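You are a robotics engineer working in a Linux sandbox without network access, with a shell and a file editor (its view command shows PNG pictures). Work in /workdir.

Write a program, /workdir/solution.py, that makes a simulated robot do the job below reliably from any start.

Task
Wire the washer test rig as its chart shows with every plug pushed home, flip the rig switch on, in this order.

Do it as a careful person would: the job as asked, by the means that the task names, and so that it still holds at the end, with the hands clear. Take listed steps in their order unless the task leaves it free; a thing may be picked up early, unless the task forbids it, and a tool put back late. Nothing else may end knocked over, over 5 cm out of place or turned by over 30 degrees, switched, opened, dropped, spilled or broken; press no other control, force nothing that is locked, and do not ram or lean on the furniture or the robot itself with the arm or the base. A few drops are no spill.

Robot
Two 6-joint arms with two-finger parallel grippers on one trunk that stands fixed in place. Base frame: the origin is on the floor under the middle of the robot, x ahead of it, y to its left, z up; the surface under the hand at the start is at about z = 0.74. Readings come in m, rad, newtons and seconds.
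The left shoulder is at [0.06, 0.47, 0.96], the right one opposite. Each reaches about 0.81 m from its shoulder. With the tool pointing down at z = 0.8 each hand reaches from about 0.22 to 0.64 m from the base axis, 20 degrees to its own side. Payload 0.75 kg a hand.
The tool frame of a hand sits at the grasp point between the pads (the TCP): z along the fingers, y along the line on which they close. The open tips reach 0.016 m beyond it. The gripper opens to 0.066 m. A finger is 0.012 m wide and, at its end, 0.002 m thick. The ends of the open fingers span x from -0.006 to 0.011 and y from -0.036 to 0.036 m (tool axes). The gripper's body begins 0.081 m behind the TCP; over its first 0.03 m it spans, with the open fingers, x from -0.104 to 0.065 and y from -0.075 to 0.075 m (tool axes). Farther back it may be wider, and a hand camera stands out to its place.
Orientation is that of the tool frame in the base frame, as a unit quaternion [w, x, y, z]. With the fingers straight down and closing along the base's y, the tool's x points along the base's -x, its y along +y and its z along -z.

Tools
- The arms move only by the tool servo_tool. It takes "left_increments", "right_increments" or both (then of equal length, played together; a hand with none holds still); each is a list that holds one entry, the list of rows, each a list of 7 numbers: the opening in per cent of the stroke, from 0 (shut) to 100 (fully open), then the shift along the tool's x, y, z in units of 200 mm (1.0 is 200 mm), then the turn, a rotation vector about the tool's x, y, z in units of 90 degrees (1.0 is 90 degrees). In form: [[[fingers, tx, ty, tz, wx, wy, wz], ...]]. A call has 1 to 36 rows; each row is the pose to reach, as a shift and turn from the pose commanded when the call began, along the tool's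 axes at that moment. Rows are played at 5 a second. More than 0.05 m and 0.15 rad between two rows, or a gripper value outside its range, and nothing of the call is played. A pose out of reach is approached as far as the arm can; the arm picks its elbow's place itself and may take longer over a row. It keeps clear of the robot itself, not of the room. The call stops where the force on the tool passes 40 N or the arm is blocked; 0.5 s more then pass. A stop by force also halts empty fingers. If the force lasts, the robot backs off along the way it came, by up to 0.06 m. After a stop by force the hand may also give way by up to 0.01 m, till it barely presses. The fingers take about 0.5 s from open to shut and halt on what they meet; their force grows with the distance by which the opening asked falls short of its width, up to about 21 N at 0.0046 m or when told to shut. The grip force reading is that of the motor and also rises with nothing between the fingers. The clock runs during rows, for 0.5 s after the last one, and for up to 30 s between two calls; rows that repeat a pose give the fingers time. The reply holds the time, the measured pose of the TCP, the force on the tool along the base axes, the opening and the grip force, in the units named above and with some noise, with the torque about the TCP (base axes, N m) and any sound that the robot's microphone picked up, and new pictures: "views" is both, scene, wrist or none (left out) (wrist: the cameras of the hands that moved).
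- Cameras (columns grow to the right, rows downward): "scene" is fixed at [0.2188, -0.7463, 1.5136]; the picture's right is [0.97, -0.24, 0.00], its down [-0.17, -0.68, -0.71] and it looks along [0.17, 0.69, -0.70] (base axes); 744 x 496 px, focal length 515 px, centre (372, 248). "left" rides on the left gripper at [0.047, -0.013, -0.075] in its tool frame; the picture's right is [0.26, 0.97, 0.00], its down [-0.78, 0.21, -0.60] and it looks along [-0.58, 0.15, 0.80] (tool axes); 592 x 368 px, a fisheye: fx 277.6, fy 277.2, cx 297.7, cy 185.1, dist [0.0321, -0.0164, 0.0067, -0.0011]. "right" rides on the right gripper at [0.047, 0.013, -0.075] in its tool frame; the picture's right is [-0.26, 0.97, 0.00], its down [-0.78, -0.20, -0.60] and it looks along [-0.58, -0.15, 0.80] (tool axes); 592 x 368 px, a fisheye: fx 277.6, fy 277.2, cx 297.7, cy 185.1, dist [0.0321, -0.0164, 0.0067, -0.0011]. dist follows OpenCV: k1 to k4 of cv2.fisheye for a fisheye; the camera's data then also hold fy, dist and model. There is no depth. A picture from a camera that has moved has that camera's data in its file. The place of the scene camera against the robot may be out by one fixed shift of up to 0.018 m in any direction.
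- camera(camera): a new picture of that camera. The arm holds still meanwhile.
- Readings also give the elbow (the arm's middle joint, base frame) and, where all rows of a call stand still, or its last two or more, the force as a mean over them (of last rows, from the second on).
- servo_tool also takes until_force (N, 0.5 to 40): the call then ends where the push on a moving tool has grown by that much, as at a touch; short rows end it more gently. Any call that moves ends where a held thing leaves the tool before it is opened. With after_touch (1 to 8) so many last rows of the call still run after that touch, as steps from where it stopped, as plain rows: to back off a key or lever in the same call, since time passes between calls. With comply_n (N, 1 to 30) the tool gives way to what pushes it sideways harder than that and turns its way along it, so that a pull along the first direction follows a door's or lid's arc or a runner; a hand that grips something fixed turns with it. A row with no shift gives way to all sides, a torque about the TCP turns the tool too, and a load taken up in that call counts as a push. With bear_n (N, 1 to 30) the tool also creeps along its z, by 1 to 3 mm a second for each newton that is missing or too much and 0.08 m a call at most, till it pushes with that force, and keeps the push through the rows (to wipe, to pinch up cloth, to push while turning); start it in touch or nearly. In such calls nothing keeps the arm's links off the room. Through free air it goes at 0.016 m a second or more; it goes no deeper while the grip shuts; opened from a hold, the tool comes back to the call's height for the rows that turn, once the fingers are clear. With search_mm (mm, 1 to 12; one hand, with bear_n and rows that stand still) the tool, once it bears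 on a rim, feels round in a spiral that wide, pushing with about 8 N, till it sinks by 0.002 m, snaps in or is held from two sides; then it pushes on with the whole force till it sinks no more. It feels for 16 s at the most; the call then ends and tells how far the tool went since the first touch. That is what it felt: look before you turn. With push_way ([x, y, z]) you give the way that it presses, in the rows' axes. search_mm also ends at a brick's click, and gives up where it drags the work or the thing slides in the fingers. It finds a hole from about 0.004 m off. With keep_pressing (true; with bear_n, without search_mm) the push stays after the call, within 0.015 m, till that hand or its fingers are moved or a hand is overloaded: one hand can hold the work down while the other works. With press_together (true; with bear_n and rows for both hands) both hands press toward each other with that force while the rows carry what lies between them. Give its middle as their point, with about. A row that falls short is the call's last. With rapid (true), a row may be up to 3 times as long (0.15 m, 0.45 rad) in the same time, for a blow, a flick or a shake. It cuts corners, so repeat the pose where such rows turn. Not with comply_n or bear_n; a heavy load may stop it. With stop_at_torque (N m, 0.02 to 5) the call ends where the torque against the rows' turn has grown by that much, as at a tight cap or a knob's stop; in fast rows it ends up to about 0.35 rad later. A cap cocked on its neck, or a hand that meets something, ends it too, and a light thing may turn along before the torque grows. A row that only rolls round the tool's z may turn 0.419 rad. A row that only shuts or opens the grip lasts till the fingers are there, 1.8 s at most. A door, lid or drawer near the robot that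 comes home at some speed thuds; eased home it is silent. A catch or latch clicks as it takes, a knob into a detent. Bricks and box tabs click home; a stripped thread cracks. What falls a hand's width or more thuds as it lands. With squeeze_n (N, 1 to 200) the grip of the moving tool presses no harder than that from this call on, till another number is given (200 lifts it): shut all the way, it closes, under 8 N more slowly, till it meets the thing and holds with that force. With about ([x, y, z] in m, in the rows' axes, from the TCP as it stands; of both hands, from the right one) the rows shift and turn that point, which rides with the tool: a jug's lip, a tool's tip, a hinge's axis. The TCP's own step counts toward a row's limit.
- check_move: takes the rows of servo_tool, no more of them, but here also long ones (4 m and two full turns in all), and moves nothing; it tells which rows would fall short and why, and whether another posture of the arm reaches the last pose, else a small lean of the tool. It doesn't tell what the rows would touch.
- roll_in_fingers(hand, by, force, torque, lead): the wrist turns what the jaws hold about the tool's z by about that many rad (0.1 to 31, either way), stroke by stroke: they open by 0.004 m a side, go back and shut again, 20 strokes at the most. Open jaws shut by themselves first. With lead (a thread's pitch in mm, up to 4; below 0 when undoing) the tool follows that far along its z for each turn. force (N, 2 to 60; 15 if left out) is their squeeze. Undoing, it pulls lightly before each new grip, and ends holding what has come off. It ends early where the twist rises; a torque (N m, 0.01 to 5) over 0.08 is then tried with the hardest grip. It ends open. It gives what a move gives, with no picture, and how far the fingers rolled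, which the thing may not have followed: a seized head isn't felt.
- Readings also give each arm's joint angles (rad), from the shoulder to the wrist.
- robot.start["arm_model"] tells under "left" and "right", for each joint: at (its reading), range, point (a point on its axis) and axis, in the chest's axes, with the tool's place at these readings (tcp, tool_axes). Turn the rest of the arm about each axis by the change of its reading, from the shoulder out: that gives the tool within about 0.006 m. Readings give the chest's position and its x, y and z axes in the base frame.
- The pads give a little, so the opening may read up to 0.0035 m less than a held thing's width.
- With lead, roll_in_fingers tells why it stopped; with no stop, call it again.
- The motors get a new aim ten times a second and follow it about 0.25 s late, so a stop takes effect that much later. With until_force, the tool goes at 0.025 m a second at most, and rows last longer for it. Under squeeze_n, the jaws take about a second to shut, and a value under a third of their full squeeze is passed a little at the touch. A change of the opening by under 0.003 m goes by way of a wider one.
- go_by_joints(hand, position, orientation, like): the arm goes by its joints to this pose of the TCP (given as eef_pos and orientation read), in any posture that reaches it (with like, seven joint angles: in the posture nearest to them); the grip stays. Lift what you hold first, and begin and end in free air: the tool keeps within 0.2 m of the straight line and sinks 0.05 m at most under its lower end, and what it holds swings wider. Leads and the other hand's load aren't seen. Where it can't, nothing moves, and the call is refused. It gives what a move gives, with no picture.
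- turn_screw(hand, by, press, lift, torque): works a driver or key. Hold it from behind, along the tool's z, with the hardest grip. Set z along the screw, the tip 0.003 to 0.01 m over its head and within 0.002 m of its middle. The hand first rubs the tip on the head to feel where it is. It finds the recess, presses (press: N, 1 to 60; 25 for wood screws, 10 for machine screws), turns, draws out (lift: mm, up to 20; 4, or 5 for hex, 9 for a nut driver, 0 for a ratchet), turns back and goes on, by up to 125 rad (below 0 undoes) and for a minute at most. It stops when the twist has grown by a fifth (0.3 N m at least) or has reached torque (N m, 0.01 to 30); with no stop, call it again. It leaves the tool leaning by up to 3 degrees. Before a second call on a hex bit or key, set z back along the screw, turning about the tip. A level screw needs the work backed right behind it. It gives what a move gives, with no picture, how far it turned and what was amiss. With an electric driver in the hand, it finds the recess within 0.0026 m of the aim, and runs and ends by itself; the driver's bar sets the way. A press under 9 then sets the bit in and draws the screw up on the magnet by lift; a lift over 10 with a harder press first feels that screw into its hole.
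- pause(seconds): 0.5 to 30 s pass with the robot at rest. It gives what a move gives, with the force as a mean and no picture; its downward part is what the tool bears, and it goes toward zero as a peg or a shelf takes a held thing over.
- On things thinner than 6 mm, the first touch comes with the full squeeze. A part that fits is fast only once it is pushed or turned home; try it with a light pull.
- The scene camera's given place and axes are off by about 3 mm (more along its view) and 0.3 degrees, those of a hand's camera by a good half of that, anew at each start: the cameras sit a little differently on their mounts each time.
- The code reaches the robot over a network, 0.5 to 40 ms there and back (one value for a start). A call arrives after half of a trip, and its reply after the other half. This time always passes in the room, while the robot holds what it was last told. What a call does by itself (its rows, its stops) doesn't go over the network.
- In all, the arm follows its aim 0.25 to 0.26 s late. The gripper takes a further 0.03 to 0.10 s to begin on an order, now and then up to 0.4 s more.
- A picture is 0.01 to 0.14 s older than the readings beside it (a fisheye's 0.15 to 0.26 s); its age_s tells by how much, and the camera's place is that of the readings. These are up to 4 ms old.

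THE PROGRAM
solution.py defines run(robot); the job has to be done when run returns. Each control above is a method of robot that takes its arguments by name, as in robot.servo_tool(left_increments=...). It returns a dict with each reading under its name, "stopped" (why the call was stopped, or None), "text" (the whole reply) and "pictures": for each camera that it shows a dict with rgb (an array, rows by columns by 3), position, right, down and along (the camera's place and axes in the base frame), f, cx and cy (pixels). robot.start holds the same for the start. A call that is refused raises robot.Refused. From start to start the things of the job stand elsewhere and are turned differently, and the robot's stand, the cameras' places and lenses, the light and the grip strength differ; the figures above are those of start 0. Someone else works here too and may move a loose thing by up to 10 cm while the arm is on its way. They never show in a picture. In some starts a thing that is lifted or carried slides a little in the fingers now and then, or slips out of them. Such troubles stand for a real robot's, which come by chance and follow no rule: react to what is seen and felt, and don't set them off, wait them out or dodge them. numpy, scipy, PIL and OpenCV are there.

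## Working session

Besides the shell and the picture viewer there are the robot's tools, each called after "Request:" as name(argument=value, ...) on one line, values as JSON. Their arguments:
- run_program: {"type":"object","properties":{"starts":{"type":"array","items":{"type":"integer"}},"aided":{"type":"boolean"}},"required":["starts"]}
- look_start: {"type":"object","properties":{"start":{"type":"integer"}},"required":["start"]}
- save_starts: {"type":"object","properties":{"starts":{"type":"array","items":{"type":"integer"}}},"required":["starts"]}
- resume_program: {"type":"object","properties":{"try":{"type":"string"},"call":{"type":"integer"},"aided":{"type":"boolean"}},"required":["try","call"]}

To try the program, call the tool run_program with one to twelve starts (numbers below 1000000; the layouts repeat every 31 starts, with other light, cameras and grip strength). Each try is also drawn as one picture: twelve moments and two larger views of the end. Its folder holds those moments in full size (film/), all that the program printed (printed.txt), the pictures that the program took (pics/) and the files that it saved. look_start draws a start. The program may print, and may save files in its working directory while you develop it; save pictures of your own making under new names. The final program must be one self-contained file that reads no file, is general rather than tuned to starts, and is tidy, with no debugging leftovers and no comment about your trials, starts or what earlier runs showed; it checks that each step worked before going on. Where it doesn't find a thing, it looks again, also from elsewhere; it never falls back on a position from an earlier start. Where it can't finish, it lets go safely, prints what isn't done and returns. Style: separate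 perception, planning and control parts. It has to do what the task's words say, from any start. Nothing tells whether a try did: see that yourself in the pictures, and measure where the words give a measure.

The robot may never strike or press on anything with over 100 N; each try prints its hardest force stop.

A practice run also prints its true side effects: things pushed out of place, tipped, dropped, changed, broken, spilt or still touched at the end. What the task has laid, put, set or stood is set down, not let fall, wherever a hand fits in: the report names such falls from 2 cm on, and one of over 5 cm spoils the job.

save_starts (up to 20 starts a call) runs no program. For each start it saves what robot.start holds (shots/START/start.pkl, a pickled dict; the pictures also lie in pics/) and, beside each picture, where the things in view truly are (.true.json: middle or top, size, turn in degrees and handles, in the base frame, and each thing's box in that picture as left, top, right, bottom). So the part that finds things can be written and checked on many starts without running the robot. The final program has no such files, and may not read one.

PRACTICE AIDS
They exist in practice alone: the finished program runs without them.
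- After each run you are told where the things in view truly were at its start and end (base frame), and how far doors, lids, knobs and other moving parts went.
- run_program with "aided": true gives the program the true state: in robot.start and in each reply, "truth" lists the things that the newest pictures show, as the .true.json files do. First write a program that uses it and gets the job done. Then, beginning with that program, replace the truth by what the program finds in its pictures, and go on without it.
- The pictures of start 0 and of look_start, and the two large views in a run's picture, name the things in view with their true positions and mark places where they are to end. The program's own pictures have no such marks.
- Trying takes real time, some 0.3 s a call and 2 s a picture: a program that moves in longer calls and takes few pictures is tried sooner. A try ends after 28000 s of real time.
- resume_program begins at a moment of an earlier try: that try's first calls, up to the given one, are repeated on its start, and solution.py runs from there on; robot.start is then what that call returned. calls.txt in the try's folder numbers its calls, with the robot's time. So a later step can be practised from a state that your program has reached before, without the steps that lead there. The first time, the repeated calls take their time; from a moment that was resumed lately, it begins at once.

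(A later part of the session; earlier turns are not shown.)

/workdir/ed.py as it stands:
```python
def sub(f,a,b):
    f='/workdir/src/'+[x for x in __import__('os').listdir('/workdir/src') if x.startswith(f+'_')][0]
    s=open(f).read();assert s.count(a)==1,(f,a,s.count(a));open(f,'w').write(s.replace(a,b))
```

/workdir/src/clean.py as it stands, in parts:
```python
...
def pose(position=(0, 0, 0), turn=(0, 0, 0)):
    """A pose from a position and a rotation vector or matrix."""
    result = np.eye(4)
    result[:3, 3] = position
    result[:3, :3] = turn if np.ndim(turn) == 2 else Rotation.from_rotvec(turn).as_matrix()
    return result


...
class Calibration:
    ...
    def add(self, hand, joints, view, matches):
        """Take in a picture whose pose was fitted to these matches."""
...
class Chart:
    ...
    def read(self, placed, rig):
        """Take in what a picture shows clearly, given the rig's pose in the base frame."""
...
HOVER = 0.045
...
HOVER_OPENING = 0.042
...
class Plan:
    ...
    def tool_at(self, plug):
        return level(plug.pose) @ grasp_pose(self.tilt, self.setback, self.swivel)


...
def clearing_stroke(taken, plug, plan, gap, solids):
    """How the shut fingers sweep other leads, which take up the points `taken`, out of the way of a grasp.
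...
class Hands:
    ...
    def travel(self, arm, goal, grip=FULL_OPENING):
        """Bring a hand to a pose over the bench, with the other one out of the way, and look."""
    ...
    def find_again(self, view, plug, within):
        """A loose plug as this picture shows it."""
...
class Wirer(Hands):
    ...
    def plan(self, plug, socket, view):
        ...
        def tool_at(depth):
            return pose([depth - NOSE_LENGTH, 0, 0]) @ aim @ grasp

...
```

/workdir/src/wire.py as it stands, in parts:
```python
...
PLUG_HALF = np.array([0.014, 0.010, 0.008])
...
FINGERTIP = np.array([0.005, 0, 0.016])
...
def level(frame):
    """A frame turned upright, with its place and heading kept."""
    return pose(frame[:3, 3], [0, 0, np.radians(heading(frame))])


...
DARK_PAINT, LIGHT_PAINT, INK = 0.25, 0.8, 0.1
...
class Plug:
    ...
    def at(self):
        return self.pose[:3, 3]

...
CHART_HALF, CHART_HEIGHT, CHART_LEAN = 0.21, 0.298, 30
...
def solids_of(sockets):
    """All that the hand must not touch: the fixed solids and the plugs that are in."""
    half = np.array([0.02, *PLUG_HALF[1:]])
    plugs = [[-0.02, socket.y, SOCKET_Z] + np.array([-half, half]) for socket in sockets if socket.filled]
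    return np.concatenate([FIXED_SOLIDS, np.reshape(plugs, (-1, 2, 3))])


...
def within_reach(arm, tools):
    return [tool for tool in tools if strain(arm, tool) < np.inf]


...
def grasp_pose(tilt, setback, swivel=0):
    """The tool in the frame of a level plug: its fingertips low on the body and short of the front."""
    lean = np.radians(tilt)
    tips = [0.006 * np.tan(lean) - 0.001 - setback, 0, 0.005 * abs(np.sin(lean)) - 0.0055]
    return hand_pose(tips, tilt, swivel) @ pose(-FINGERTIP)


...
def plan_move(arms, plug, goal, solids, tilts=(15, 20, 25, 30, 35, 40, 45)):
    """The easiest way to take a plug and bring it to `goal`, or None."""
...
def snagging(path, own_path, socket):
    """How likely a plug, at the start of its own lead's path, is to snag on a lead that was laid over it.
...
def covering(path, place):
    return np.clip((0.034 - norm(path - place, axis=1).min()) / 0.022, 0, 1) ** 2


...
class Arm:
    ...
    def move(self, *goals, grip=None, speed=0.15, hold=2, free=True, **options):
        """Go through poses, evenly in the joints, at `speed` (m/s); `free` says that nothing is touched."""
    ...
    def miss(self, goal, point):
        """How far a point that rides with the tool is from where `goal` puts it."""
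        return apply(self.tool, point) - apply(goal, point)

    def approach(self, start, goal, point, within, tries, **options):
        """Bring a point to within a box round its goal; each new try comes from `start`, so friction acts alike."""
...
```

View /workdir/v/m.png

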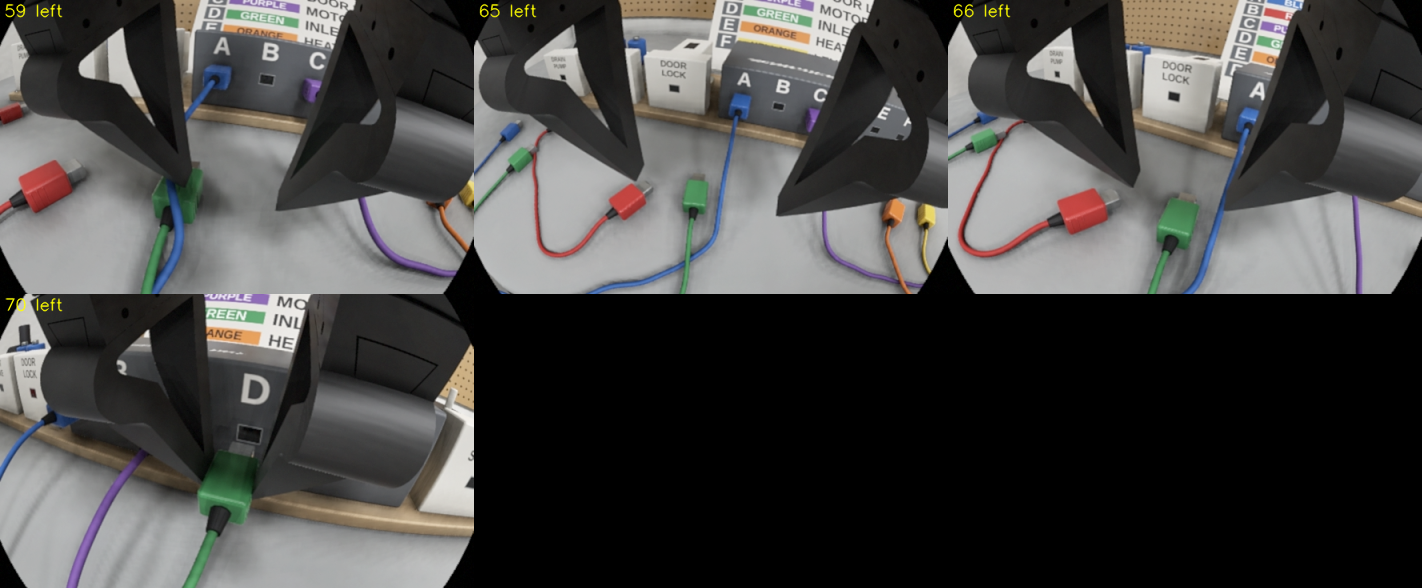

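```bash
cd /workdir; cat > e1.py <<'E'
from ed import sub
sub('p7','''    def uncover(self, plug, plan, views):''','''    def hover(self, plug, plan):
        """Bring the open fingers over a plug; returns the plug and the picture of it from there."""
        view = self.travel(plan.arm, plan.tool_at(plug) @ pose([0, 0, -HOVER]), grip=HOVER_OPENING)
        return self.find_again(view, plug, 0.025), view

    def uncover(self, plug, plan, views):''')
sub('p7','''            if norm(plug.at - place) > 0.005 or not (stroke := clearing_stroke(taken, plug, plan, gap, solids)):
                break
''','''            if not (stroke := clearing_stroke(taken, plug, plan, gap, solids)):
                break
''')
sub('p7','''            plug = self.find_again(view, plug, 0.03)
''','''            plug = self.find_again(view, plug, 0.04)
            if norm(plug.at - place) > 0.005:
                log("  stroke moved the plug")  #dbg
                return self.hover(plug, plan)
''')
sub('p7','''        view = self.travel(arm, plan.tool_at(plug) @ pose([0, 0, -HOVER]), grip=HOVER_OPENING)
        plug = self.find_again(view, plug, 0.025)
        if plug.is_on_side''','''        plug, view = self.hover(plug, plan)
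        if plug.is_on_side''')
E
python3 e1.py; sh build.sh; awk 'length>120{print FILENAME": "FNR": "length}' src/clean.py; python3 -m pyflakes src/clean.py 2>&1 | head; python3 - <<'E'
import ast,re
s=open('/workdir/src/clean.py').read();t=ast.parse(s)
names=set()
for n in ast.walk(t):
    if isinstance(n,(ast.FunctionDef,ast.ClassDef)): names.add(n.name)
    if isinstance(n,ast.Name) and isinstance(n.ctx,ast.Store): names.add(n.id)
    if isinstance(n,ast.Attribute) and isinstance(n.ctx,ast.Store): names.add(n.attr)
    if isinstance(n,ast.arg): names.add(n.arg)
    if isinstance(n,ast.alias): names.add(n.asname or n.name)
print([n for n in names if len(re.findall(r'\b'+n+r'\b',s))<2])
for f in ast.walk(t):
    if isinstance(f,ast.FunctionDef):
        st={n.id for n in ast.walk(f) if isinstance(n,ast.Name) and isinstance(n.ctx,ast.Store)}|{a.arg for a in f.args.args}
        ld={n.id for n in ast.walk(f) if isinstance(n,ast.Name) and isinstance(n.ctx,ast.Load)}
        u=st-ld-{'_'}
        if u: print(f.name,u)
E
sed -n 110,384p src/p2_rig.py; cut -c1-130 src/p1_font.py | sed -n '1,12p;30,56p'
```

```text
src/clean.py: 898: 126
src/clean.py: 1225: 122
src/clean.py: 1242: 123
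src/clean.py: 1371: 132
src/clean.py: 1452: 122
src/clean.py: 1692: 121
src/clean.py: 1726: 122
src/clean.py: 1801: 121
python3.13: No module named pyflakes
['run']
back_out {'self'}
stroke {'self'}
close_on {'self'}
carry {'self'}
enter {'self'}
push_home {'self'}
attempt {'self'}

def socket_mark(y, paint):
    art = np.pad(np.full((94, 134), INK), 5, constant_values=0.42)
    return make_mark(y, SOCKET_Z, np.pad(art, ART_BORDER, constant_values=paint), 0.0025)


def word_marks(word, y, z, height, ink, paint, pieces):
    art = np.pad(paint + (ink - paint) * lettering(word, height * ART_SCALE), ART_BORDER, constant_values=paint)
    width = art.shape[1] - 2 * ART_BORDER
    cuts = np.linspace(0, width, pieces + 1).astype(int)
    return [make_mark(y + (width - a - b) / 2 / ART_SCALE, z, art[:, a:b + 2 * ART_BORDER], 0.0018)
            for a, b in zip(cuts, cuts[1:])]


def label_marks(name, y, pieces=2):
    """A part's name as it is printed on its plate, in one line or two."""
    words = name.split()
    if len(words) == 1:
        return word_marks(name, y, SOCKET_Z + 0.0262, 0.0116, INK, LIGHT_PAINT, 2 * pieces - 1)
    return [mark for word, above in zip(words, (0.0323, 0.0200))
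            for mark in word_marks(word, y, SOCKET_Z + above, 0.0077, INK, LIGHT_PAINT, pieces)]


def plain_marks():
    """What every such rig shows: the sockets and the controller's letters."""
    marks = [socket_mark(y, LIGHT_PAINT) for y in PLATE_SOCKETS]
    for letter, y in CONTROLLER_SOCKETS.items():
        marks.append(socket_mark(y, DARK_PAINT))
        marks += word_marks(letter, y, SOCKET_Z + 0.0262, 0.0156, LIGHT_PAINT, DARK_PAINT, 1)
    return marks


def peak(scores):
    """Place (to a fraction of a cell) and value of a score map's best, or None if it is on the rim."""
    _, best, _, (x, y) = cv2.minMaxLoc(scores)
    if not (0 < x < scores.shape[1] - 1 and 0 < y < scores.shape[0] - 1):
        return None
    near = scores[y - 1:y + 2, x - 1:x + 2]
    mixed = (near[0, 0] + near[2, 2] - near[0, 2] - near[2, 0]) / 4
    curve = np.array([[near[1] @ [1, -2, 1], mixed], [mixed, near[:, 1] @ [1, -2, 1]]])
    if np.linalg.det(curve) < 1e-7:
        return None
    slope = np.array([near[1, 2] - near[1, 0], near[2, 1] - near[0, 1]]) / 2
    return np.array([x, y]) - np.clip(np.linalg.solve(curve, slope), -1, 1), best


def match_mark(view, mark, radius):
    """Seek a mark within `radius` pixels of where it is expected: (pixel, likeness) or None."""
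    probes = view.project(mark.at - [[0, 0, 0], [0, 0.001, 0], [0, 0, 0.001]])
    scale = (probes[1:] - probes[0]).T * 1000
    if not view.shows(probes[0], 4) or np.linalg.svd(scale)[1][1] < 200:
        return None
    cell = 0.8 / norm(scale, axis=0)
    half = np.round(mark.half / cell).astype(int)
    if half.min() < 3:
        return None
    reach = np.minimum(np.ceil(radius * norm(inv(scale), axis=1) / cell), 60).astype(int) + 1
    across, down = np.meshgrid(*[np.arange(-n, n + 1) * size for n, size in zip(half + reach, cell)])
    seen = sample(view.grey, view.project(mark.at - np.stack([0 * across, across, down], -1)))

    zoom = cell * ART_SCALE
    art = cv2.GaussianBlur(mark.art, (0, 0), sigmaX=0.4 * zoom[0], sigmaY=0.4 * zoom[1])
    corner = (np.array(art.shape[::-1]) - 1) / 2 - (half + 4) * zoom
    art = cv2.warpAffine(art, np.c_[np.diag(zoom), corner], tuple(2 * half + 9),
                         flags=cv2.INTER_LINEAR | cv2.WARP_INVERSE_MAP, borderMode=cv2.BORDER_REPLICATE)
    spread = np.stack(np.meshgrid(np.arange(-4, 5), np.arange(-4, 5)), -1) @ (scale * cell).T
    lens_blur = np.exp(-(spread ** 2).sum(-1) / 0.72)
    art = cv2.filter2D(art, -1, lens_blur / lens_blur.sum())[4:-4, 4:-4]

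    found = peak(cv2.matchTemplate(seen, art, cv2.TM_CCOEFF_NORMED))
    return found and (view.project(mark.at - [0, *((found[0] - reach) * cell)]), found[1])


@dataclass
class Matches:
    """Marks found in a picture: their places on the rig, their pixels and the pixels' spread."""
    points: np.ndarray
    pixels: np.ndarray
    spread: np.ndarray

    def only(self, keep):
        return Matches(self.points[keep], self.pixels[keep], self.spread[keep])

    def misses(self, view):
        return norm(self.pixels - view.project(self.points), axis=1)


def fit_camera(view, expected, doubt, matches):
    """Move view.pose to agree with the matches and with the expected pose; returns the doubt left."""
    for turn in range(8):
        pixels, rates = view.pixel_rates(apply(inv(view.pose), matches.points))
        misses = matches.pixels - pixels
        weight = 1 / (matches.spread ** 2 + (turn > 1) * (misses ** 2).sum(1) / 4)
        known = inv(doubt) + np.einsum("n,nai,naj->ij", weight, rates, rates)
        pull = np.einsum("n,nai,na->i", weight, rates, misses) - inv(doubt) @ twist(inv(expected) @ view.pose)
        view.pose = view.pose @ step(np.linalg.solve(known, pull))
    return inv(known)


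def agreeing(view, doubt, matches):
    """The largest set of the matches that one move of the camera explains."""
    pixels, rates = view.pixel_rates(apply(inv(view.pose), matches.points))
    misses = matches.pixels - pixels
    sets = []
    for pair in itertools.combinations_with_replacement(np.argsort(matches.spread)[:10], 2):
        both = rates[list(pair)].reshape(4, 6)
        move = doubt @ both.T @ inv(both @ doubt @ both.T + np.eye(4)) @ misses[list(pair)].ravel()
        sets.append(norm(misses - rates @ move, axis=1) < 3)
    return matches.only(max(sets, key=lambda keep: (1 / matches.spread[keep]).sum()))


def locate_camera(view, expected, doubt, marks):
    """Set view.pose from the marks, given a guess and its covariance; returns the good matches."""
    view.pose, left = expected, doubt
    points = np.array([mark.at for mark in marks])
    for turn in range(3):
        rates = view.pixel_rates(apply(inv(view.pose), points))[1]
        radii = np.clip(3 * np.sqrt(np.einsum("nai,ij,naj->n", rates, left, rates)), 2, 35)
        found = [match_mark(view, mark, radius) for mark, radius in zip(marks, radii)]
        good = [i for i, match in enumerate(found) if match and match[1] > 0.75]
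        matches = Matches(points[good], np.array([found[i][0] for i in good]).reshape(-1, 2),
                          np.array([1.6 - 1.5 * found[i][1] for i in good]))
        if not good:
            view.pose = expected
            break
        if turn == 0:
            matches = agreeing(view, doubt, matches)
            matches.spread *= 3
        left = fit_camera(view, expected, doubt, matches)
    return matches.only(matches.misses(view) < 0.8)


def fine_detail(log_image):
    return np.tanh(4 * (cv2.GaussianBlur(log_image, (0, 0), 1) - cv2.GaussianBlur(log_image, (0, 0), 4)))


def coarse_drawing(boxes, marks, cell):
    """A face drawn coarsely from its boxes (y from, y to, z from, z to, paint) and its marks.

    Returns the drawing and its upper left corner (y, z).
    """
    right, left, bottom, top = (pick(box[i] for box in boxes) for i, pick in enumerate((min, max, min, max)))
    y, z = np.meshgrid(np.arange(left + cell, right - cell, -cell / 4), np.arange(top + cell, bottom - cell, -cell / 4))
    drawing = np.full(y.shape, 0.35, np.float32)
    for y_from, y_to, z_from, z_to, paint in boxes:
        drawing[(y > y_from) & (y < y_to) & (z > z_from) & (z < z_to)] = paint
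    for mark in marks:
        on = (np.abs(y - mark.at[1]) < mark.half[0]) & (np.abs(z - mark.at[2]) < mark.half[1])
        rows = mark.art.shape[0] / 2 - (z[on] - mark.at[2]) * ART_SCALE
        columns = mark.art.shape[1] / 2 - (y[on] - mark.at[1]) * ART_SCALE
        drawing[on] = mark.art[rows.astype(int), columns.astype(int)]
    coarse = cv2.resize(drawing, None, fx=0.25, fy=0.25, interpolation=cv2.INTER_AREA)
    return fine_detail(np.log(coarse)), np.array([left, top]) + cell


def search_face(view, boxes, marks, planes, cell, slack):
    """Sweep planes of the base frame for a face, which may lie `slack` (y, z) off their origins.

    Sets view.pose, in the face's frame, and returns the matches.
    """
    drawing, corner = coarse_drawing(boxes, marks, cell)
    log_grey = np.log(cv2.GaussianBlur(view.grey, (0, 0), 0.6) + 15)
    y, z = np.meshgrid(*[np.arange(edge + room, edge - cell * size - room, -cell)
                         for edge, room, size in zip(corner, slack, drawing.shape[::-1])])
    wall = np.stack([0 * y, y, z], -1).astype(np.float32)
    guesses = []
    for plane in planes:
        pixels = view.pixels(apply((inv(view.read) @ plane).astype(np.float32), wall))
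        seen = fine_detail(sample(log_grey, pixels)) * view.shows(pixels, 6)
        _, score, _, place = cv2.minMaxLoc(cv2.matchTemplate(seen, drawing, cv2.TM_CCORR))
        guesses.append((score, plane @ pose([0, *(slack - np.array(place) * cell)])))
    results = []
    for _, face in sorted(guesses, key=lambda guess: -guess[0])[:8]:
        matches = locate_camera(view, inv(face) @ view.read, np.diag([0.012] * 3 + [0.04] * 3) ** 2, marks)
        results.append((matches, view.pose))
    matches, view.pose = max(results, key=lambda result: len(result[0].points))
    return matches


def search_rig(view, marks):
    """Seek the rig's front anywhere before the robot."""
    boxes = [(-CONTROLLER_HALF, CONTROLLER_HALF, *FRONT_Z, DARK_PAINT)]
    boxes += [(y - PLATE_HALF, y + PLATE_HALF, *FRONT_Z, LIGHT_PAINT) for y in PLATE_SOCKETS]
    planes = [pose([x, 0, BENCH_Z], [0, 0, yaw])
              for x in np.arange(0.42, 0.66, 0.015) for yaw in np.radians(np.arange(-20, 21, 2))]
    return search_face(view, boxes, marks, planes, 0.002, (0.3, 0.02))


def best_name(view, marks_of, radius, least):
    """The part's name whose marks clearly suit the picture best, or None."""
    scores = {}
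    for name in PART_NAMES:
        found = [match_mark(view, mark, radius) for mark in marks_of(name)]
        scores[name] = min(match[1] if match else 0 for match in found)
    best, second = sorted(scores, key=scores.get, reverse=True)[:2]
    return best if scores[best] > max(least, scores[second] + 0.1) else None


def read_label(view, y):
    """The name on the plate at `y`, or None if this picture doesn't tell."""
    return best_name(view, lambda name: label_marks(name, y, pieces=1), 1.5, 0.85)


class Calibration:
    """Where the rig stands and how each arm's readings are off, fitted to all sightings of the rig.

    The unknowns: the rig's x, y, z and yaw, and for each arm six joint offsets and the twist of
    its camera on the mount.
    """
    ARM_SPREAD = [0.02, 0.01, 0.01, 0.08, 0.08, 0.08] + [0.002] * 3 + [0.004] * 3
    PICTURE_DOUBT = np.diag([0.0003] * 3 + [0.0012] * 3) ** 2
    MEMORY = 60

    def __init__(self, chains):
        self.chains = chains
        self.slots = {hand: 4 + 12 * i + np.arange(12) for i, hand in enumerate(chains)}
        self.spread = np.array([0.3, 0.3, 0.003, 0.3] + self.ARM_SPREAD * len(chains))
        self.prior = np.r_[0.5, 0, BENCH_Z, np.zeros(len(self.spread) - 3)]
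        self.values = self.prior.copy()
        self.doubt = np.diag(self.spread ** 2)
        self.sightings = []

    @property
    def rig(self):
        """The rig's pose in the base frame."""
        return pose(self.values[:3], [0, 0, self.values[3]])

    def offsets(self, hand):
        return self.values[self.slots[hand][:6]]

    def tool(self, hand, joints):
        """Where the tool truly is at these joint readings."""
        return inv(self.rig) @ self.chains[hand].tool(joints + self.offsets(hand))

    def camera(self, hand, joints, read):
        """Where a camera that is read to be at `read` truly is, and how that changes (6 x n) with the unknowns."""
        chain, slot = self.chains[hand], self.slots[hand]
        tool, points, axes = chain.lines(joints + self.offsets(hand))
        camera = tool @ inv(chain.tool(joints)) @ read @ step(self.values[slot[6:]])
        rates = np.zeros((6, len(self.values)))
        rates[:3, :3] = -camera[:3, :3].T
        rates[:, 3:4] = -turn_rates(self.values[None, :3], np.eye(3)[2:], camera)
        rates[:, slot] = np.c_[turn_rates(points, axes, camera), np.eye(6)]
        return inv(self.rig) @ camera, rates

    def expect(self, hand, joints, view):
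        """The camera's likely pose and its covariance."""
        camera, rates = self.camera(hand, joints, view.read)
        return camera, rates @ self.doubt @ rates.T + 4 * self.PICTURE_DOUBT

    def add(self, hand, joints, view, matches):
        """Take in a picture whose pose was fitted to these matches."""
        pixels, rates = view.pixel_rates(apply(inv(view.pose), matches.points))
        rates = rates.reshape(-1, 6)
        weight = inv(np.diag(np.repeat(matches.spread, 2) ** 2) + rates @ self.PICTURE_DOUBT @ rates.T)
        pull = rates.T @ weight @ (matches.pixels - pixels).ravel()
        self.sightings.append((hand, joints, view.read, view.pose, rates.T @ weight @ rates, pull))
        self.sightings = self.sightings[-self.MEMORY:]
        self._refit()

    def _refit(self):
        for _ in range(10):
            known = np.diag(self.spread ** -2)
            total = (self.prior - self.values) / self.spread ** 2
            for hand, joints, read, fitted, strength, pull in self.sightings:
                camera, rates = self.camera(hand, joints, read)
                known += rates.T @ strength @ rates
                total += rates.T @ (pull - strength @ twist(inv(fitted) @ camera))
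            self.doubt = inv(known)
            change = self.doubt @ total
            self.values += change
            if np.abs(change).max() < 0.002:
                break


# ======================================================================================
# Perception: lettering
# ======================================================================================
# Bold sans capitals as pen strokes, 100 units high: (advance, stroke, ...).  A stroke lists
# points (x, y) and arcs (cx, cy, rx, ry, from degrees, to degrees).
STEM = [(20.2, -5), (20.2, 105)]
GLYPHS = {
    " ": (40.4,),
    "A": (105, [(11.2, -8), (53.5, 108)], [(93.6, -8), (51.3, 108)], [(28, 33.4), (77, 33.4)]),
    "B": (105, STEM, [(20, 91.9), (58, 72, 23.1, 19.9, 90, -90), (20, 52)],
          [(20, 52), (62, 30, 25.9, 21.9, 90, -90), (20, 8.1)]),
    "C": (105, [(55.6, 50, 39.1, 43.3, 30, 326)]),
    "W": (137, [(9, 108), (39, -8)], [(71, 108), (37, -8)], [(66, 108), (100, -8)], [(128, 108), (98, -8)]),
    "Y": (97, [(8, 108), (50, 42)], [(89, 108), (47, 42)], [(48.5, 48), (48.5, -5)]),
}
KERNING = {"AT": -10.8, "VA": -10.8, "LV": -10.8}
PEN = (21.0, 16.2)


def lettering(text, height):
    """Ink (0..1) of a line of capitals `height` pixels high, as wide as its advance."""
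    tall = 2 * PEN[0] / PEN[1]
    steps = [GLYPHS[c][0] + KERNING.get(text[i:i + 2], 0) for i, c in enumerate(text)]
    sheet = Image.new("L", (round(2 * sum(steps)), round(100 * tall)))
    pen = ImageDraw.Draw(sheet)
    for letter, left in zip(text, np.cumsum([0] + steps)):
        for stroke in GLYPHS[letter][1:]:
            path = []
            for item in stroke:
                if len(item) == 2:
                    path.append(item)
                else:
                    turn = np.radians(np.linspace(item[4], item[5], 30))
                    path += zip(item[0] + item[2] * np.cos(turn), item[1] + item[3] * np.sin(turn))
            pen.line([(2 * (left + x), tall * (100 - y)) for x, y in path], 255, round(2 * PEN[0]), "curve")
    size = (round(sum(steps) * height / 100), round(height))
    return cv2.resize(np.asarray(sheet, np.float32) / 255, size, interpolation=cv2.INTER_AREA)
```

```bash
cd /workdir; cat > e1.py <<'E'
from ed import sub
sub('p4','''    boxes = [(-CHART_HALF, CHART_HALF, 0.035, 0.265, LIGHT_PAINT), (-CHART_HALF, CHART_HALF, 0.265, CHART_HEIGHT, DARK_PAINT)]
''','''    boxes = [(-CHART_HALF, CHART_HALF, 0.035, 0.265, LIGHT_PAINT),
             (-CHART_HALF, CHART_HALF, 0.265, CHART_HEIGHT, DARK_PAINT)]
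''')
sub('p5','''    return [level(plug.pose) @ pose([0, side * y, 0.018 - plug.at[2]]) @ grasp_pose(plan.tilt, 0) for y in (-0.017, 0.01)]
''','''    rise = 2 * PLUG_HALF[1] - 0.002 - plug.at[2]
    return [level(plug.pose) @ pose([0, side * y, rise]) @ grasp_pose(plan.tilt, 0) for y in (-0.017, 0.01)]
''')
sub('p5','''    """A plug's way out of a socket and then down the rig's front, so that its nose takes along a lead that hangs there."""''',
'''    """A plug's way out of a socket and down the rig's front, so that its nose takes along a lead that hangs there."""''')
sub('p5','''        return 0.3 * covering(path, own_path[0]) if len(theirs) == 2 else snagging(path, own_path, socket) * (1.5 - len(theirs) / 2)
''','''        if len(theirs) == 2:
            return 0.3 * covering(path, own_path[0])
        return snagging(path, own_path, socket) * (1.5 - len(theirs) / 2)
''')
sub('p6','''            rows += list(np.linspace(rows[-1], aim, int(max(norm(change[:3]) / 0.045, norm(change[3:]) / 0.135)) + 2)[1:])
''','''            count = max(norm(change[:3]) / 0.045, norm(change[3:]) / 0.135)
            rows += list(np.linspace(rows[-1], aim, int(count) + 2)[1:])
''')
sub('p7','''        is_low = norm(arm.miss(above, FINGERTIP)) < 0.012
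        arm.approach(above @ pose([0, 0, -0.008]), above, FINGERTIP, 0.002, 0 if is_low else 2, grip=opening, speed=0.08)
''','''        tries = 0 if norm(arm.miss(above, FINGERTIP)) < 0.012 else 2
        arm.approach(above @ pose([0, 0, -0.008]), above, FINGERTIP, 0.002, tries, grip=opening, speed=0.08)
''')
sub('p7','''        arrived = arm.move(*within_reach(arm, [way @ grasp for way in path[:-1]]), path[-1] @ grasp, speed=0.1, **options)
''','''        *ways, goal = [way @ grasp for way in path]
        arrived = arm.move(*within_reach(arm, ways), goal, speed=0.1, **options)
''')
sub('p7','''        plan = plan_move(self.arms, plug, socket.home, solids_of(other for other in self.sockets if other is not socket))
''','''        others = [other for other in self.sockets if other is not socket]
        plan = plan_move(self.arms, plug, socket.home, solids_of(others))
''')
E
python3 e1.py; sh build.sh; awk 'length>120{print FILENAME": "FNR": "length}' src/clean.py; rm -rf src_v4; cp -r src src_v4; cp src/wire.py solution.py; python3 -c "import solution"
```

```text
(no output)
```

Request:
run_program(starts=[120,121,122,123,125,126,127,128,143,144,145,146])

```text
start 120: the program ran to its end; ended at 446 s after 246 calls; force stops 0; side effects: none; picture: runs/026_start120/film.png
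truly, at the start (base frame, m): blue lead middle [0.232, 0.191, 0.72]; blue plug middle [0.363, -0.002, 0.748], turned -91.0 degrees; blue plug middle [0.347, 0.397, 0.748], turned -85.0 degrees; green lead middle [0.274, 0.2, 0.743]; green plug middle [0.363, 0.049, 0.748], turned -94.0 degrees; green plug middle [0.382, 0.338, 0.748], turned -94.0 degrees; red lead middle [0.319, 0.224, 0.743]; red plug middle [0.341, 0.113, 0.748], turned -116.0 degrees; red plug middle [0.421, 0.274, 0.748], turned -116.0 degrees; yellow lead middle [0.349, -0.296, 0.743]; yellow plug middle [0.424, -0.211, 0.748], turned -94.0 degrees; yellow plug middle [0.411, -0.39, 0.748], turned -94.0 degrees; orange lead middle [0.258, -0.29, 0.743]; orange plug middle [0.352, -0.141, 0.748], turned -88.0 degrees; orange plug middle [0.362, -0.431, 0.748], turned -88.0 degrees; purple lead middle [0.229, -0.298, 0.718]
truly, at the end (base frame, m): blue lead middle [0.328, 0.201, 0.754]; blue plug middle [0.475, 0.06, 0.785], turned -89.0 degrees; blue plug middle [0.476, 0.345, 0.786], turned -90.0 degrees; green lead middle [0.387, 0.087, 0.768]; green plug middle [0.476, -0.072, 0.786], turned -91.0 degrees; green plug middle [0.476, 0.245, 0.786], turned -90.0 degrees; red lead middle [0.398, 0.08, 0.773]; red plug middle [0.476, 0.016, 0.786], turned -90.0 degrees; red plug middle [0.476, 0.145, 0.786], turned -90.0 degrees; yellow lead middle [0.396, -0.202, 0.77]; yellow plug middle [0.476, -0.16, 0.786], turned -90.0 degrees; yellow plug middle [0.476, -0.245, 0.786], turned -90.0 degrees; orange lead middle [0.368, -0.229, 0.759]; orange plug middle [0.476, -0.116, 0.786], turned -90.0 degrees; orange plug middle [0.476, -0.345, 0.786], turned -90.0 degrees; purple lead middle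 [0.35, -0.231, 0.755]
Setback: the RED plug rolled over in the fingers.
Done: every plug is home and the rig is switched on.

start 121: the program ran to its end; ended at 411 s after 234 calls; force stops 0; side effects: none; picture: runs/026_start121/film.png
truly, at the start (base frame, m): blue lead middle [0.229, 0.239, 0.723]; blue plug middle [0.338, 0.03, 0.748], turned -97.0 degrees; blue plug middle [0.374, 0.428, 0.748], turned -89.0 degrees; green lead middle [0.21, 0.212, 0.732]; green plug middle [0.316, 0.077, 0.748], turned -85.0 degrees; green plug middle [0.299, 0.366, 0.748], turned -83.0 degrees; red lead middle [0.313, 0.208, 0.743]; red plug middle [0.379, 0.116, 0.748], turned -92.0 degrees; red plug middle [0.384, 0.296, 0.748], turned -92.0 degrees; yellow lead middle [0.328, -0.238, 0.743]; yellow plug middle [0.387, -0.141, 0.748], turned -84.0 degrees; yellow plug middle [0.407, -0.32, 0.748], turned -84.0 degrees; orange lead middle [0.251, -0.235, 0.743]; orange plug middle [0.339, -0.083, 0.748], turned -86.0 degrees; orange plug middle [0.361, -0.373, 0.748], turned -86.0 degrees; purple lead middle [0.226, -0.236, 0.725]
truly, at the end (base frame, m): blue lead middle [0.327, 0.251, 0.755]; blue plug middle [0.476, 0.11, 0.786], turned -89.0 degrees; blue plug middle [0.476, 0.395, 0.786], turned -89.0 degrees; green lead middle [0.389, 0.136, 0.763]; green plug middle [0.476, -0.022, 0.786], turned -90.0 degrees; green plug middle [0.476, 0.295, 0.786], turned -90.0 degrees; red lead middle [0.399, 0.13, 0.771]; red plug middle [0.475, 0.066, 0.786], turned -89.0 degrees; red plug middle [0.476, 0.195, 0.786], turned -90.0 degrees; yellow lead middle [0.395, -0.152, 0.771]; yellow plug middle [0.476, -0.11, 0.786], turned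 -90.0 degrees; yellow plug middle [0.476, -0.195, 0.786], turned -90.0 degrees; orange lead middle [0.368, -0.179, 0.76]; orange plug middle [0.476, -0.066, 0.786], turned -90.0 degrees; orange plug middle [0.476, -0.295, 0.786], turned -90.0 degrees; purple lead middle [0.35, -0.186, 0.756]
Done: every plug is home and the rig is switched on.

start 122: the program ran to its end; ended at 454 s after 246 calls; force stops 0; side effects: none; picture: runs/026_start122/film.png
truly, at the start (base frame, m): blue lead middle [0.246, 0.199, 0.743]; blue plug middle [0.359, -0.009, 0.748], turned -94.0 degrees; blue plug middle [0.388, 0.39, 0.748], turned -94.0 degrees; green lead middle [0.282, 0.161, 0.743]; green plug middle [0.416, 0.048, 0.748], turned -74.0 degrees; green plug middle [0.338, 0.328, 0.748], turned -74.0 degrees; red lead middle [0.349, 0.182, 0.743]; red plug middle [0.425, 0.097, 0.748], turned -86.0 degrees; red plug middle [0.411, 0.277, 0.748], turned -86.0 degrees; yellow lead middle [0.322, -0.292, 0.743]; yellow plug middle [0.404, -0.213, 0.748], turned -98.0 degrees; yellow plug middle [0.377, -0.391, 0.748], turned -98.0 degrees; orange lead middle [0.286, -0.318, 0.744]; orange plug middle [0.312, -0.157, 0.748], turned -72.0 degrees; orange plug middle [0.444, -0.409, 0.748], turned -66.0 degrees; purple lead middle [0.299, -0.284, 0.743]
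truly, at the end (base frame, m): blue lead middle [0.326, 0.202, 0.754]; blue plug middle [0.476, 0.06, 0.786], turned -90.0 degrees; blue plug middle [0.475, 0.345, 0.786], turned -90.0 degrees; green lead middle [0.384, 0.098, 0.767]; green plug middle [0.476, -0.071, 0.786], turned -93.0 degrees; green plug middle [0.476, 0.245, 0.786], turned -90.0 degrees; red lead middle [0.4, 0.081, 0.769]; red plug middle [0.476, 0.016, 0.786], turned -90.0 degrees; red plug middle [0.476, 0.145, 0.786], turned -90.0 degrees; yellow lead middle [0.395, -0.202, 0.771]; yellow plug middle [0.477, -0.16, 0.786], turned -90.0 degrees; yellow plug middle [0.476, -0.245, 0.786], turned -90.0 degrees; orange lead middle [0.368, -0.229, 0.76]; orange plug middle [0.477, -0.116, 0.786], turned -90.0 degrees; orange plug middle [0.477, -0.345, 0.786], turned -90.0 degrees; purple lead middle [0.35, -0.239, 0.754]
Setback: the plug slipped out of the fingers.
Setback: the plug slipped out of the fingers.
Done: every plug is home and the rig is switched on.

start 123: the program ran to its end; ended at 382 s after 200 calls; force stops 0; side effects: none; picture: runs/026_start123/film.png
truly, at the start (base frame, m): blue lead middle [0.299, 0.198, 0.743]; blue plug middle [0.407, -0.006, 0.748], turned -91.0 degrees; blue plug middle [0.428, 0.392, 0.748], turned -91.0 degrees; green lead middle [0.278, 0.166, 0.744]; green plug middle [0.41, 0.044, 0.748], turned -82.0 degrees; green plug middle [0.347, 0.323, 0.748], turned -80.0 degrees; red lead middle [0.325, 0.189, 0.743]; red plug middle [0.371, 0.085, 0.748], turned -104.0 degrees; red plug middle [0.414, 0.26, 0.748], turned -104.0 degrees; yellow lead middle [0.301, -0.272, 0.743]; yellow plug middle [0.386, -0.197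, 0.748], turned -101.0 degrees; yellow plug middle [0.351, -0.374, 0.748], turned -101.0 degrees; orange lead middle [0.29, -0.284, 0.743]; orange plug middle [0.383, -0.136, 0.748], turned -88.0 degrees; orange plug middle [0.394, -0.426, 0.748], turned -88.0 degrees; purple lead middle [0.239, -0.295, 0.741]
truly, at the end (base frame, m): blue lead middle [0.331, 0.201, 0.753]; blue plug middle [0.476, 0.06, 0.786], turned -90.0 degrees; blue plug middle [0.476, 0.345, 0.786], turned -90.0 degrees; green lead middle [0.384, 0.086, 0.766]; green plug middle [0.476, -0.072, 0.786], turned -90.0 degrees; green plug middle [0.475, 0.245, 0.786], turned -90.0 degrees; red lead middle [0.399, 0.081, 0.772]; red plug middle [0.476, 0.016, 0.786], turned -90.0 degrees; red plug middle [0.476, 0.145, 0.786], turned -90.0 degrees; yellow lead middle [0.398, -0.197, 0.765]; yellow plug middle [0.476, -0.16, 0.786], turned -90.0 degrees; yellow plug middle [0.476, -0.245, 0.786], turned -90.0 degrees; orange lead middle [0.385, -0.195, 0.765]; orange plug middle [0.475, -0.345, 0.786], turned -91.0 degrees; orange plug middle [0.477, -0.116, 0.786], turned -90.0 degrees; purple lead middle [0.35, -0.239, 0.755]
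Done: every plug is home and the rig is switched on.

start 125: the program ran to its end; ended at 404 s after 224 calls; force stops 0; side effects: none; picture: runs/026_start125/film.png
truly, at the start (base frame, m): blue lead middle [0.309, 0.279, 0.743]; blue plug middle [0.388, 0.056, 0.748], turned -103.0 degrees; blue plug middle [0.478, 0.446, 0.748], turned -103.0 degrees; green lead middle [0.358, 0.26, 0.743]; green plug middle [0.445, 0.108, 0.748], turned -95.0 degrees; green plug middle [0.468, 0.397, 0.748], turned -95.0 degrees; red lead middle [0.376, 0.265, 0.743]; red plug middle [0.442, 0.172, 0.748], turned -92.0 degrees; red plug middle [0.449, 0.352, 0.748], turned -92.0 degrees; yellow lead middle [0.38, -0.257, 0.743]; yellow plug middle [0.431, -0.156, 0.748], turned -79.0 degrees; yellow plug middle [0.465, -0.332, 0.748], turned -79.0 degrees; orange lead middle [0.312, -0.258, 0.743]; orange plug middle [0.401, -0.106, 0.748], turned -86.0 degrees; orange plug middle [0.421, -0.396, 0.748], turned -86.0 degrees; purple lead middle [0.309, -0.274, 0.743]
truly, at the end (base frame, m): blue lead middle [0.377, 0.259, 0.755]; blue plug middle [0.525, 0.11, 0.786], turned -90.0 degrees; blue plug middle [0.526, 0.395, 0.786], turned -90.0 degrees; green lead middle [0.438, 0.137, 0.762]; green plug middle [0.526, -0.022, 0.786], turned -90.0 degrees; green plug middle [0.526, 0.295, 0.786], turned -90.0 degrees; red lead middle [0.449, 0.13, 0.771]; red plug middle [0.526, 0.066, 0.786], turned -89.0 degrees; red plug middle [0.526, 0.195, 0.786], turned -90.0 degrees; yellow lead middle [0.445, -0.153, 0.771]; yellow plug middle [0.526, -0.109, 0.786], turned -90.0 degrees; yellow plug middle [0.526, -0.195, 0.786], turned -89.0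 degrees; orange lead middle [0.418, -0.179, 0.76]; orange plug middle [0.526, -0.065, 0.786], turned -90.0 degrees; orange plug middle [0.526, -0.295, 0.786], turned -90.0 degrees; purple lead middle [0.401, -0.183, 0.754]
Done: every plug is home and the rig is switched on.

start 126: the program ran to its end; ended at 420 s after 212 calls; force stops 0; side effects: none; picture: runs/026_start126/film.png
truly, at the start (base frame, m): blue lead middle [0.286, 0.291, 0.723]; blue plug middle [0.418, 0.099, 0.748], turned -90.0 degrees; blue plug middle [0.406, 0.498, 0.748], turned -84.0 degrees; green lead middle [0.368, 0.272, 0.743]; green plug middle [0.483, 0.139, 0.748], turned -84.0 degrees; green plug middle [0.45, 0.428, 0.748], turned -84.0 degrees; red lead middle [0.395, 0.287, 0.743]; red plug middle [0.473, 0.206, 0.748], turned -84.0 degrees; red plug middle [0.454, 0.384, 0.748], turned -84.0 degrees; yellow lead middle [0.384, -0.216, 0.743]; yellow plug middle [0.428, -0.111, 0.748], turned -75.0 degrees; yellow plug middle [0.474, -0.285, 0.748], turned -75.0 degrees; orange lead middle [0.314, -0.2, 0.743]; orange plug middle [0.395, -0.044, 0.748], turned -83.0 degrees; orange plug middle [0.429, -0.332, 0.748], turned -83.0 degrees; purple lead middle [0.307, -0.189, 0.743]
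truly, at the end (base frame, m): blue lead middle [0.376, 0.306, 0.754]; blue plug middle [0.526, 0.161, 0.785], turned -93.0 degrees; blue plug middle [0.526, 0.445, 0.786], turned -90.0 degrees; green lead middle [0.438, 0.185, 0.764]; green plug middle [0.526, 0.028, 0.786], turned -90.0 degrees; green plug middle [0.526, 0.345, 0.786], turned -89.0 degrees; red lead middle [0.448, 0.18, 0.772]; red plug middle [0.526, 0.116, 0.786], turned -90.0 degrees; red plug middle [0.526, 0.245, 0.785], turned -90.0 degrees; yellow lead middle [0.445, -0.102, 0.772]; yellow plug middle [0.526, -0.06, 0.786], turned -90.0 degrees; yellow plug middle [0.525, -0.145, 0.786], turned -90.0 degrees; orange lead middle [0.418, -0.13, 0.76]; orange plug middle [0.526, -0.016, 0.786], turned -90.0 degrees; purple lead middle [0.402, -0.13, 0.754]; purple plug middle [0.525, 0.072, 0.786], turned -90.0 degrees
Done: every plug is home and the rig is switched on.

start 127: the program ran to its end; ended at 382 s after 211 calls; force stops 0; side effects: none; picture: runs/026_start127/film.png
truly, at the start (base frame, m): blue lead middle [0.269, 0.199, 0.743]; blue plug middle [0.403, 0.003, 0.748], turned -88.0 degrees; blue plug middle [0.392, 0.403, 0.748], turned -88.0 degrees; green lead middle [0.283, 0.201, 0.743]; green plug middle [0.361, 0.044, 0.748], turned -96.0 degrees; green plug middle [0.398, 0.331, 0.748], turned -97.0 degrees; red lead middle [0.304, 0.177, 0.743]; red plug middle [0.399, 0.116, 0.748], turned -70.0 degrees; red plug middle [0.339, 0.285, 0.748], turned -70.0 degrees; yellow lead middle [0.321, -0.273, 0.743]; yellow plug middle [0.406, -0.198, 0.748], turned -101.0 degrees; yellow plug middle [0.372, -0.374, 0.748], turned -101.0 degrees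; orange lead middle [0.298, -0.309, 0.743]; orange plug middle [0.373, -0.151, 0.748], turned -81.0 degrees; orange plug middle [0.417, -0.438, 0.748], turned -81.0 degrees; purple lead middle [0.256, -0.292, 0.743]
truly, at the end (base frame, m): blue lead middle [0.327, 0.203, 0.753]; blue plug middle [0.475, 0.06, 0.786], turned -90.0 degrees; blue plug middle [0.476, 0.345, 0.786], turned -90.0 degrees; green lead middle [0.387, 0.089, 0.77]; green plug middle [0.476, -0.072, 0.786], turned -90.0 degrees; green plug middle [0.476, 0.245, 0.786], turned -91.0 degrees; red lead middle [0.398, 0.079, 0.772]; red plug middle [0.476, 0.016, 0.786], turned -90.0 degrees; red plug middle [0.475, 0.145, 0.786], turned -90.0 degrees; yellow lead middle [0.395, -0.202, 0.77]; yellow plug middle [0.476, -0.16, 0.786], turned -90.0 degrees; yellow plug middle [0.476, -0.245, 0.786], turned -90.0 degrees; orange lead middle [0.368, -0.229, 0.759]; orange plug middle [0.476, -0.116, 0.786], turned -90.0 degrees; orange plug middle [0.476, -0.345, 0.786], turned -90.0 degrees; purple lead middle [0.351, -0.233, 0.754]
Done: every plug is home and the rig is switched on.

start 128: the program ran to its end; ended at 383 s after 204 calls; force stops 0; side effects: none; picture: runs/026_start128/film.png
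truly, at the start (base frame, m): blue lead middle [0.332, 0.278, 0.743]; blue plug middle [0.456, 0.076, 0.748], turned -91.0 degrees; blue plug middle [0.463, 0.476, 0.748], turned -91.0 degrees; green lead middle [0.275, 0.288, 0.739]; green plug middle [0.351, 0.132, 0.748], turned -99.0 degrees; green plug middle [0.397, 0.416, 0.748], turned -97.0 degrees; red lead middle [0.375, 0.337, 0.743]; red plug middle [0.41, 0.24, 0.748], turned -111.0 degrees; red plug middle [0.475, 0.408, 0.748], turned -111.0 degrees; yellow lead middle [0.412, -0.194, 0.743]; yellow plug middle [0.484, -0.106, 0.748], turned -92.0 degrees; yellow plug middle [0.479, -0.286, 0.748], turned -92.0 degrees; orange lead middle [0.36, -0.173, 0.743]; orange plug middle [0.481, -0.046, 0.748], turned -99.0 degrees; orange plug middle [0.434, -0.332, 0.748], turned -99.0 degrees; purple lead middle [0.339, -0.203, 0.743]
truly, at the end (base frame, m): blue lead middle [0.38, 0.295, 0.754]; blue plug middle [0.527, 0.16, 0.786], turned -90.0 degrees; blue plug middle [0.526, 0.445, 0.786], turned -91.0 degrees; green lead middle [0.434, 0.185, 0.767]; green plug middle [0.526, 0.028, 0.786], turned -90.0 degrees; green plug middle [0.526, 0.345, 0.786], turned -90.0 degrees; red lead middle [0.452, 0.164, 0.77]; red plug middle [0.526, 0.116, 0.786], turned -90.0 degrees; red plug middle [0.526, 0.245, 0.786], turned -90.0 degrees; yellow lead middle [0.446, -0.102, 0.769]; yellow plug middle [0.526, -0.059, 0.786], turned -91.0 degrees; yellow plug middle [0.526, -0.145, 0.786], turned -90.0 degrees; orange lead middle [0.418, -0.129, 0.76]; orange plug middle [0.526, -0.016, 0.786], turned -90.0 degrees; orange plug middle [0.526, -0.245, 0.786], turned -90.0 degrees; purple lead middle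 [0.399, -0.139, 0.755]
Done: every plug is home and the rig is switched on.

start 143: the program ran to its end; ended at 387 s after 207 calls; force stops 0; side effects: none; picture: runs/026_start143/film.png
truly, at the start (base frame, m): blue lead middle [0.235, 0.123, 0.691]; blue plug middle [0.37, -0.047, 0.751], turned -84.0 degrees; blue plug middle [0.312, 0.352, 0.748], turned -68.0 degrees; green lead middle [0.286, 0.193, 0.742]; green plug middle [0.367, 0.051, 0.748], turned -97.0 degrees; green plug middle [0.403, 0.339, 0.748], turned -97.0 degrees; red lead middle [0.39, 0.074, 0.743]; red plug middle [0.48, 0.004, 0.748], turned -74.0 degrees; red plug middle [0.432, 0.178, 0.748], turned -74.0 degrees; yellow lead middle [0.363, -0.253, 0.743]; yellow plug middle [0.457, -0.191, 0.748], turned -109.0 degrees; yellow plug middle [0.399, -0.361, 0.748], turned -109.0 degrees; orange lead middle [0.326, -0.28, 0.745]; orange plug middle [0.427, -0.13, 0.748], turned -86.0 degrees; orange plug middle [0.421, -0.422, 0.748], turned -86.0 degrees; purple lead middle [0.343, -0.283, 0.743]
truly, at the end (base frame, m): blue lead middle [0.378, 0.198, 0.755]; blue plug middle [0.526, 0.06, 0.786], turned -90.0 degrees; blue plug middle [0.526, 0.345, 0.786], turned -90.0 degrees; green lead middle [0.438, 0.074, 0.761]; green plug middle [0.526, -0.072, 0.786], turned -91.0 degrees; green plug middle [0.526, 0.244, 0.786], turned -89.0 degrees; red lead middle [0.45, 0.082, 0.771]; red plug middle [0.526, 0.016, 0.786], turned -89.0 degrees; red plug middle [0.525, 0.145, 0.786], turned -90.0 degrees; yellow lead middle [0.445, -0.202, 0.771]; yellow plug middle [0.525, -0.159, 0.786], turned -91.0 degrees; yellow plug middle [0.526, -0.245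, 0.786], turned -90.0 degrees; orange lead middle [0.418, -0.229, 0.759]; orange plug middle [0.526, -0.116, 0.786], turned -90.0 degrees; orange plug middle [0.526, -0.345, 0.786], turned -90.0 degrees; purple lead middle [0.4, -0.245, 0.753]
Done: every plug is home and the rig is switched on.

start 144: the program ran to its end; ended at 406 s after 221 calls; force stops 0; side effects: none; picture: runs/026_start144/film.png
truly, at the start (base frame, m): blue lead middle [0.301, 0.235, 0.742]; blue plug middle [0.469, 0.067, 0.748], turned -77.0 degrees; blue plug middle [0.383, 0.458, 0.748], turned -77.0 degrees; green lead middle [0.342, 0.298, 0.743]; green plug middle [0.381, 0.15, 0.748], turned -108.0 degrees; green plug middle [0.47, 0.426, 0.748], turned -108.0 degrees; red lead middle [0.409, 0.223, 0.743]; red plug middle [0.484, 0.138, 0.748], turned -86.0 degrees; red plug middle [0.472, 0.318, 0.748], turned -86.0 degrees; yellow lead middle [0.38, -0.232, 0.743]; yellow plug middle [0.409, -0.121, 0.748], turned -65.0 degrees; yellow plug middle [0.474, -0.281, 0.748], turned -58.0 degrees; orange lead middle [0.344, -0.181, 0.743]; orange plug middle [0.454, -0.043, 0.748], turned -90.0 degrees; orange plug middle [0.435, -0.332, 0.748], turned -95.0 degrees; purple lead middle [0.292, -0.198, 0.743]
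truly, at the end (base frame, m): blue lead middle [0.379, 0.296, 0.754]; blue plug middle [0.526, 0.16, 0.786], turned -90.0 degrees; blue plug middle [0.526, 0.445, 0.786], turned -90.0 degrees; green lead middle [0.451, 0.171, 0.775]; green plug middle [0.526, 0.028, 0.786], turned -91.0 degrees; green plug middle [0.525, 0.345, 0.786], turned -89.0 degrees; red lead middle [0.449, 0.181, 0.77]; red plug middle [0.526, 0.116, 0.786], turned -90.0 degrees; red plug middle [0.526, 0.245, 0.786], turned -90.0 degrees; yellow lead middle [0.446, -0.102, 0.77]; yellow plug middle [0.526, -0.059, 0.786], turned -90.0 degrees; yellow plug middle [0.526, -0.145, 0.786], turned -90.0 degrees; orange lead middle [0.418, -0.129, 0.76]; orange plug middle [0.526, -0.016, 0.786], turned -90.0 degrees; orange plug middle [0.525, -0.245, 0.786], turned -90.0 degrees; purple lead middle [0.399, -0.135, 0.755]
Done: every plug is home and the rig is switched on.

start 145: the program ran to its end; ended at 439 s after 229 calls; force stops 0; side effects: none; picture: runs/026_start145/film.png
truly, at the start (base frame, m): blue lead middle [0.273, 0.211, 0.73]; blue plug middle [0.438, 0.039, 0.748], turned -79.0 degrees; blue plug middle [0.359, 0.432, 0.748], turned -80.0 degrees; green lead middle [0.369, 0.228, 0.743]; green plug middle [0.466, 0.082, 0.748], turned -90.0 degrees; green plug middle [0.468, 0.372, 0.748], turned -90.0 degrees; red lead middle [0.318, 0.223, 0.744]; red plug middle [0.395, 0.14, 0.748], turned -85.0 degrees; red plug middle [0.379, 0.319, 0.748], turned -85.0 degrees; yellow lead middle [0.358, -0.237, 0.743]; yellow plug middle [0.442, -0.161, 0.748], turned -100.0 degrees; yellow plug middle [0.41, -0.338, 0.748], turned -100.0 degrees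; orange lead middle [0.321, -0.24, 0.744]; orange plug middle [0.432, -0.099, 0.748], turned -88.0 degrees; orange plug middle [0.414, -0.387, 0.748], turned -93.0 degrees; purple lead middle [0.342, -0.248, 0.743]
truly, at the end (base frame, m): blue lead middle [0.377, 0.246, 0.754]; blue plug middle [0.526, 0.11, 0.786], turned -90.0 degrees; blue plug middle [0.526, 0.395, 0.786], turned -90.0 degrees; green lead middle [0.437, 0.132, 0.766]; green plug middle [0.525, -0.022, 0.786], turned -90.0 degrees; green plug middle [0.526, 0.295, 0.786], turned -89.0 degrees; red lead middle [0.45, 0.133, 0.771]; red plug middle [0.526, 0.066, 0.786], turned -90.0 degrees; red plug middle [0.526, 0.195, 0.786], turned -90.0 degrees; yellow lead middle [0.446, -0.152, 0.77]; yellow plug middle [0.526, -0.109, 0.786], turned -91.0 degrees; yellow plug middle [0.526, -0.195, 0.786], turned -90.0 degrees; orange lead middle [0.418, -0.18, 0.76]; orange plug middle [0.526, -0.066, 0.786], turned -90.0 degrees; orange plug middle [0.526, -0.294, 0.786], turned -91.0 degrees; purple lead middle [0.406, -0.184, 0.754]
Setback: the GREEN plug didn't go into D.
Done: every plug is home and the rig is switched on.

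start 146: the program ran to its end; ended at 405 s after 220 calls; force stops 0; side effects: none; picture: runs/026_start146/film.png
truly, at the start (base frame, m): blue lead middle [0.253, 0.15, 0.707]; blue plug middle [0.411, -0.019, 0.748], turned -83.0 degrees; blue plug middle [0.326, 0.372, 0.748], turned -76.0 degrees; green lead middle [0.297, 0.174, 0.743]; green plug middle [0.395, 0.028, 0.748], turned -90.0 degrees; green plug middle [0.396, 0.318, 0.748], turned -90.0 degrees; red lead middle [0.378, 0.168, 0.743]; red plug middle [0.433, 0.07, 0.748], turned -98.0 degrees; red plug middle [0.459, 0.248, 0.748], turned -98.0 degrees; yellow lead middle [0.381, -0.282, 0.743]; yellow plug middle [0.46, -0.201, 0.748], turned -97.0 degrees; yellow plug middle [0.439, -0.38, 0.748], turned -97.0 degrees; orange lead middle [0.342, -0.282, 0.744]; orange plug middle [0.424, -0.15, 0.748], turned -100.0 degrees; orange plug middle [0.456, -0.437, 0.748], turned -99.0 degrees; purple lead middle [0.32, -0.278, 0.743]
truly, at the end (base frame, m): blue lead middle [0.379, 0.195, 0.754]; blue plug middle [0.526, 0.06, 0.786], turned -90.0 degrees; blue plug middle [0.526, 0.345, 0.786], turned -90.0 degrees; green lead middle [0.435, 0.087, 0.767]; green plug middle [0.526, -0.072, 0.786], turned -90.0 degrees; green plug middle [0.525, 0.245, 0.785], turned -90.0 degrees; red lead middle [0.45, 0.081, 0.769]; red plug middle [0.525, 0.016, 0.786], turned -89.0 degrees; red plug middle [0.526, 0.145, 0.786], turned -90.0 degrees; yellow lead middle [0.445, -0.203, 0.77]; yellow plug middle [0.526, -0.16, 0.786], turned -90.0 degrees; orange lead middle [0.418, -0.229, 0.76]; orange plug middle [0.526, -0.116, 0.786], turned -90.0 degrees; orange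 plug middle [0.527, -0.345, 0.786], turned -90.0 degrees; purple lead middle [0.4, -0.234, 0.755]; purple plug middle [0.526, -0.028, 0.786], turned -90.0 degrees
Done: every plug is home and the rig is switched on.
```

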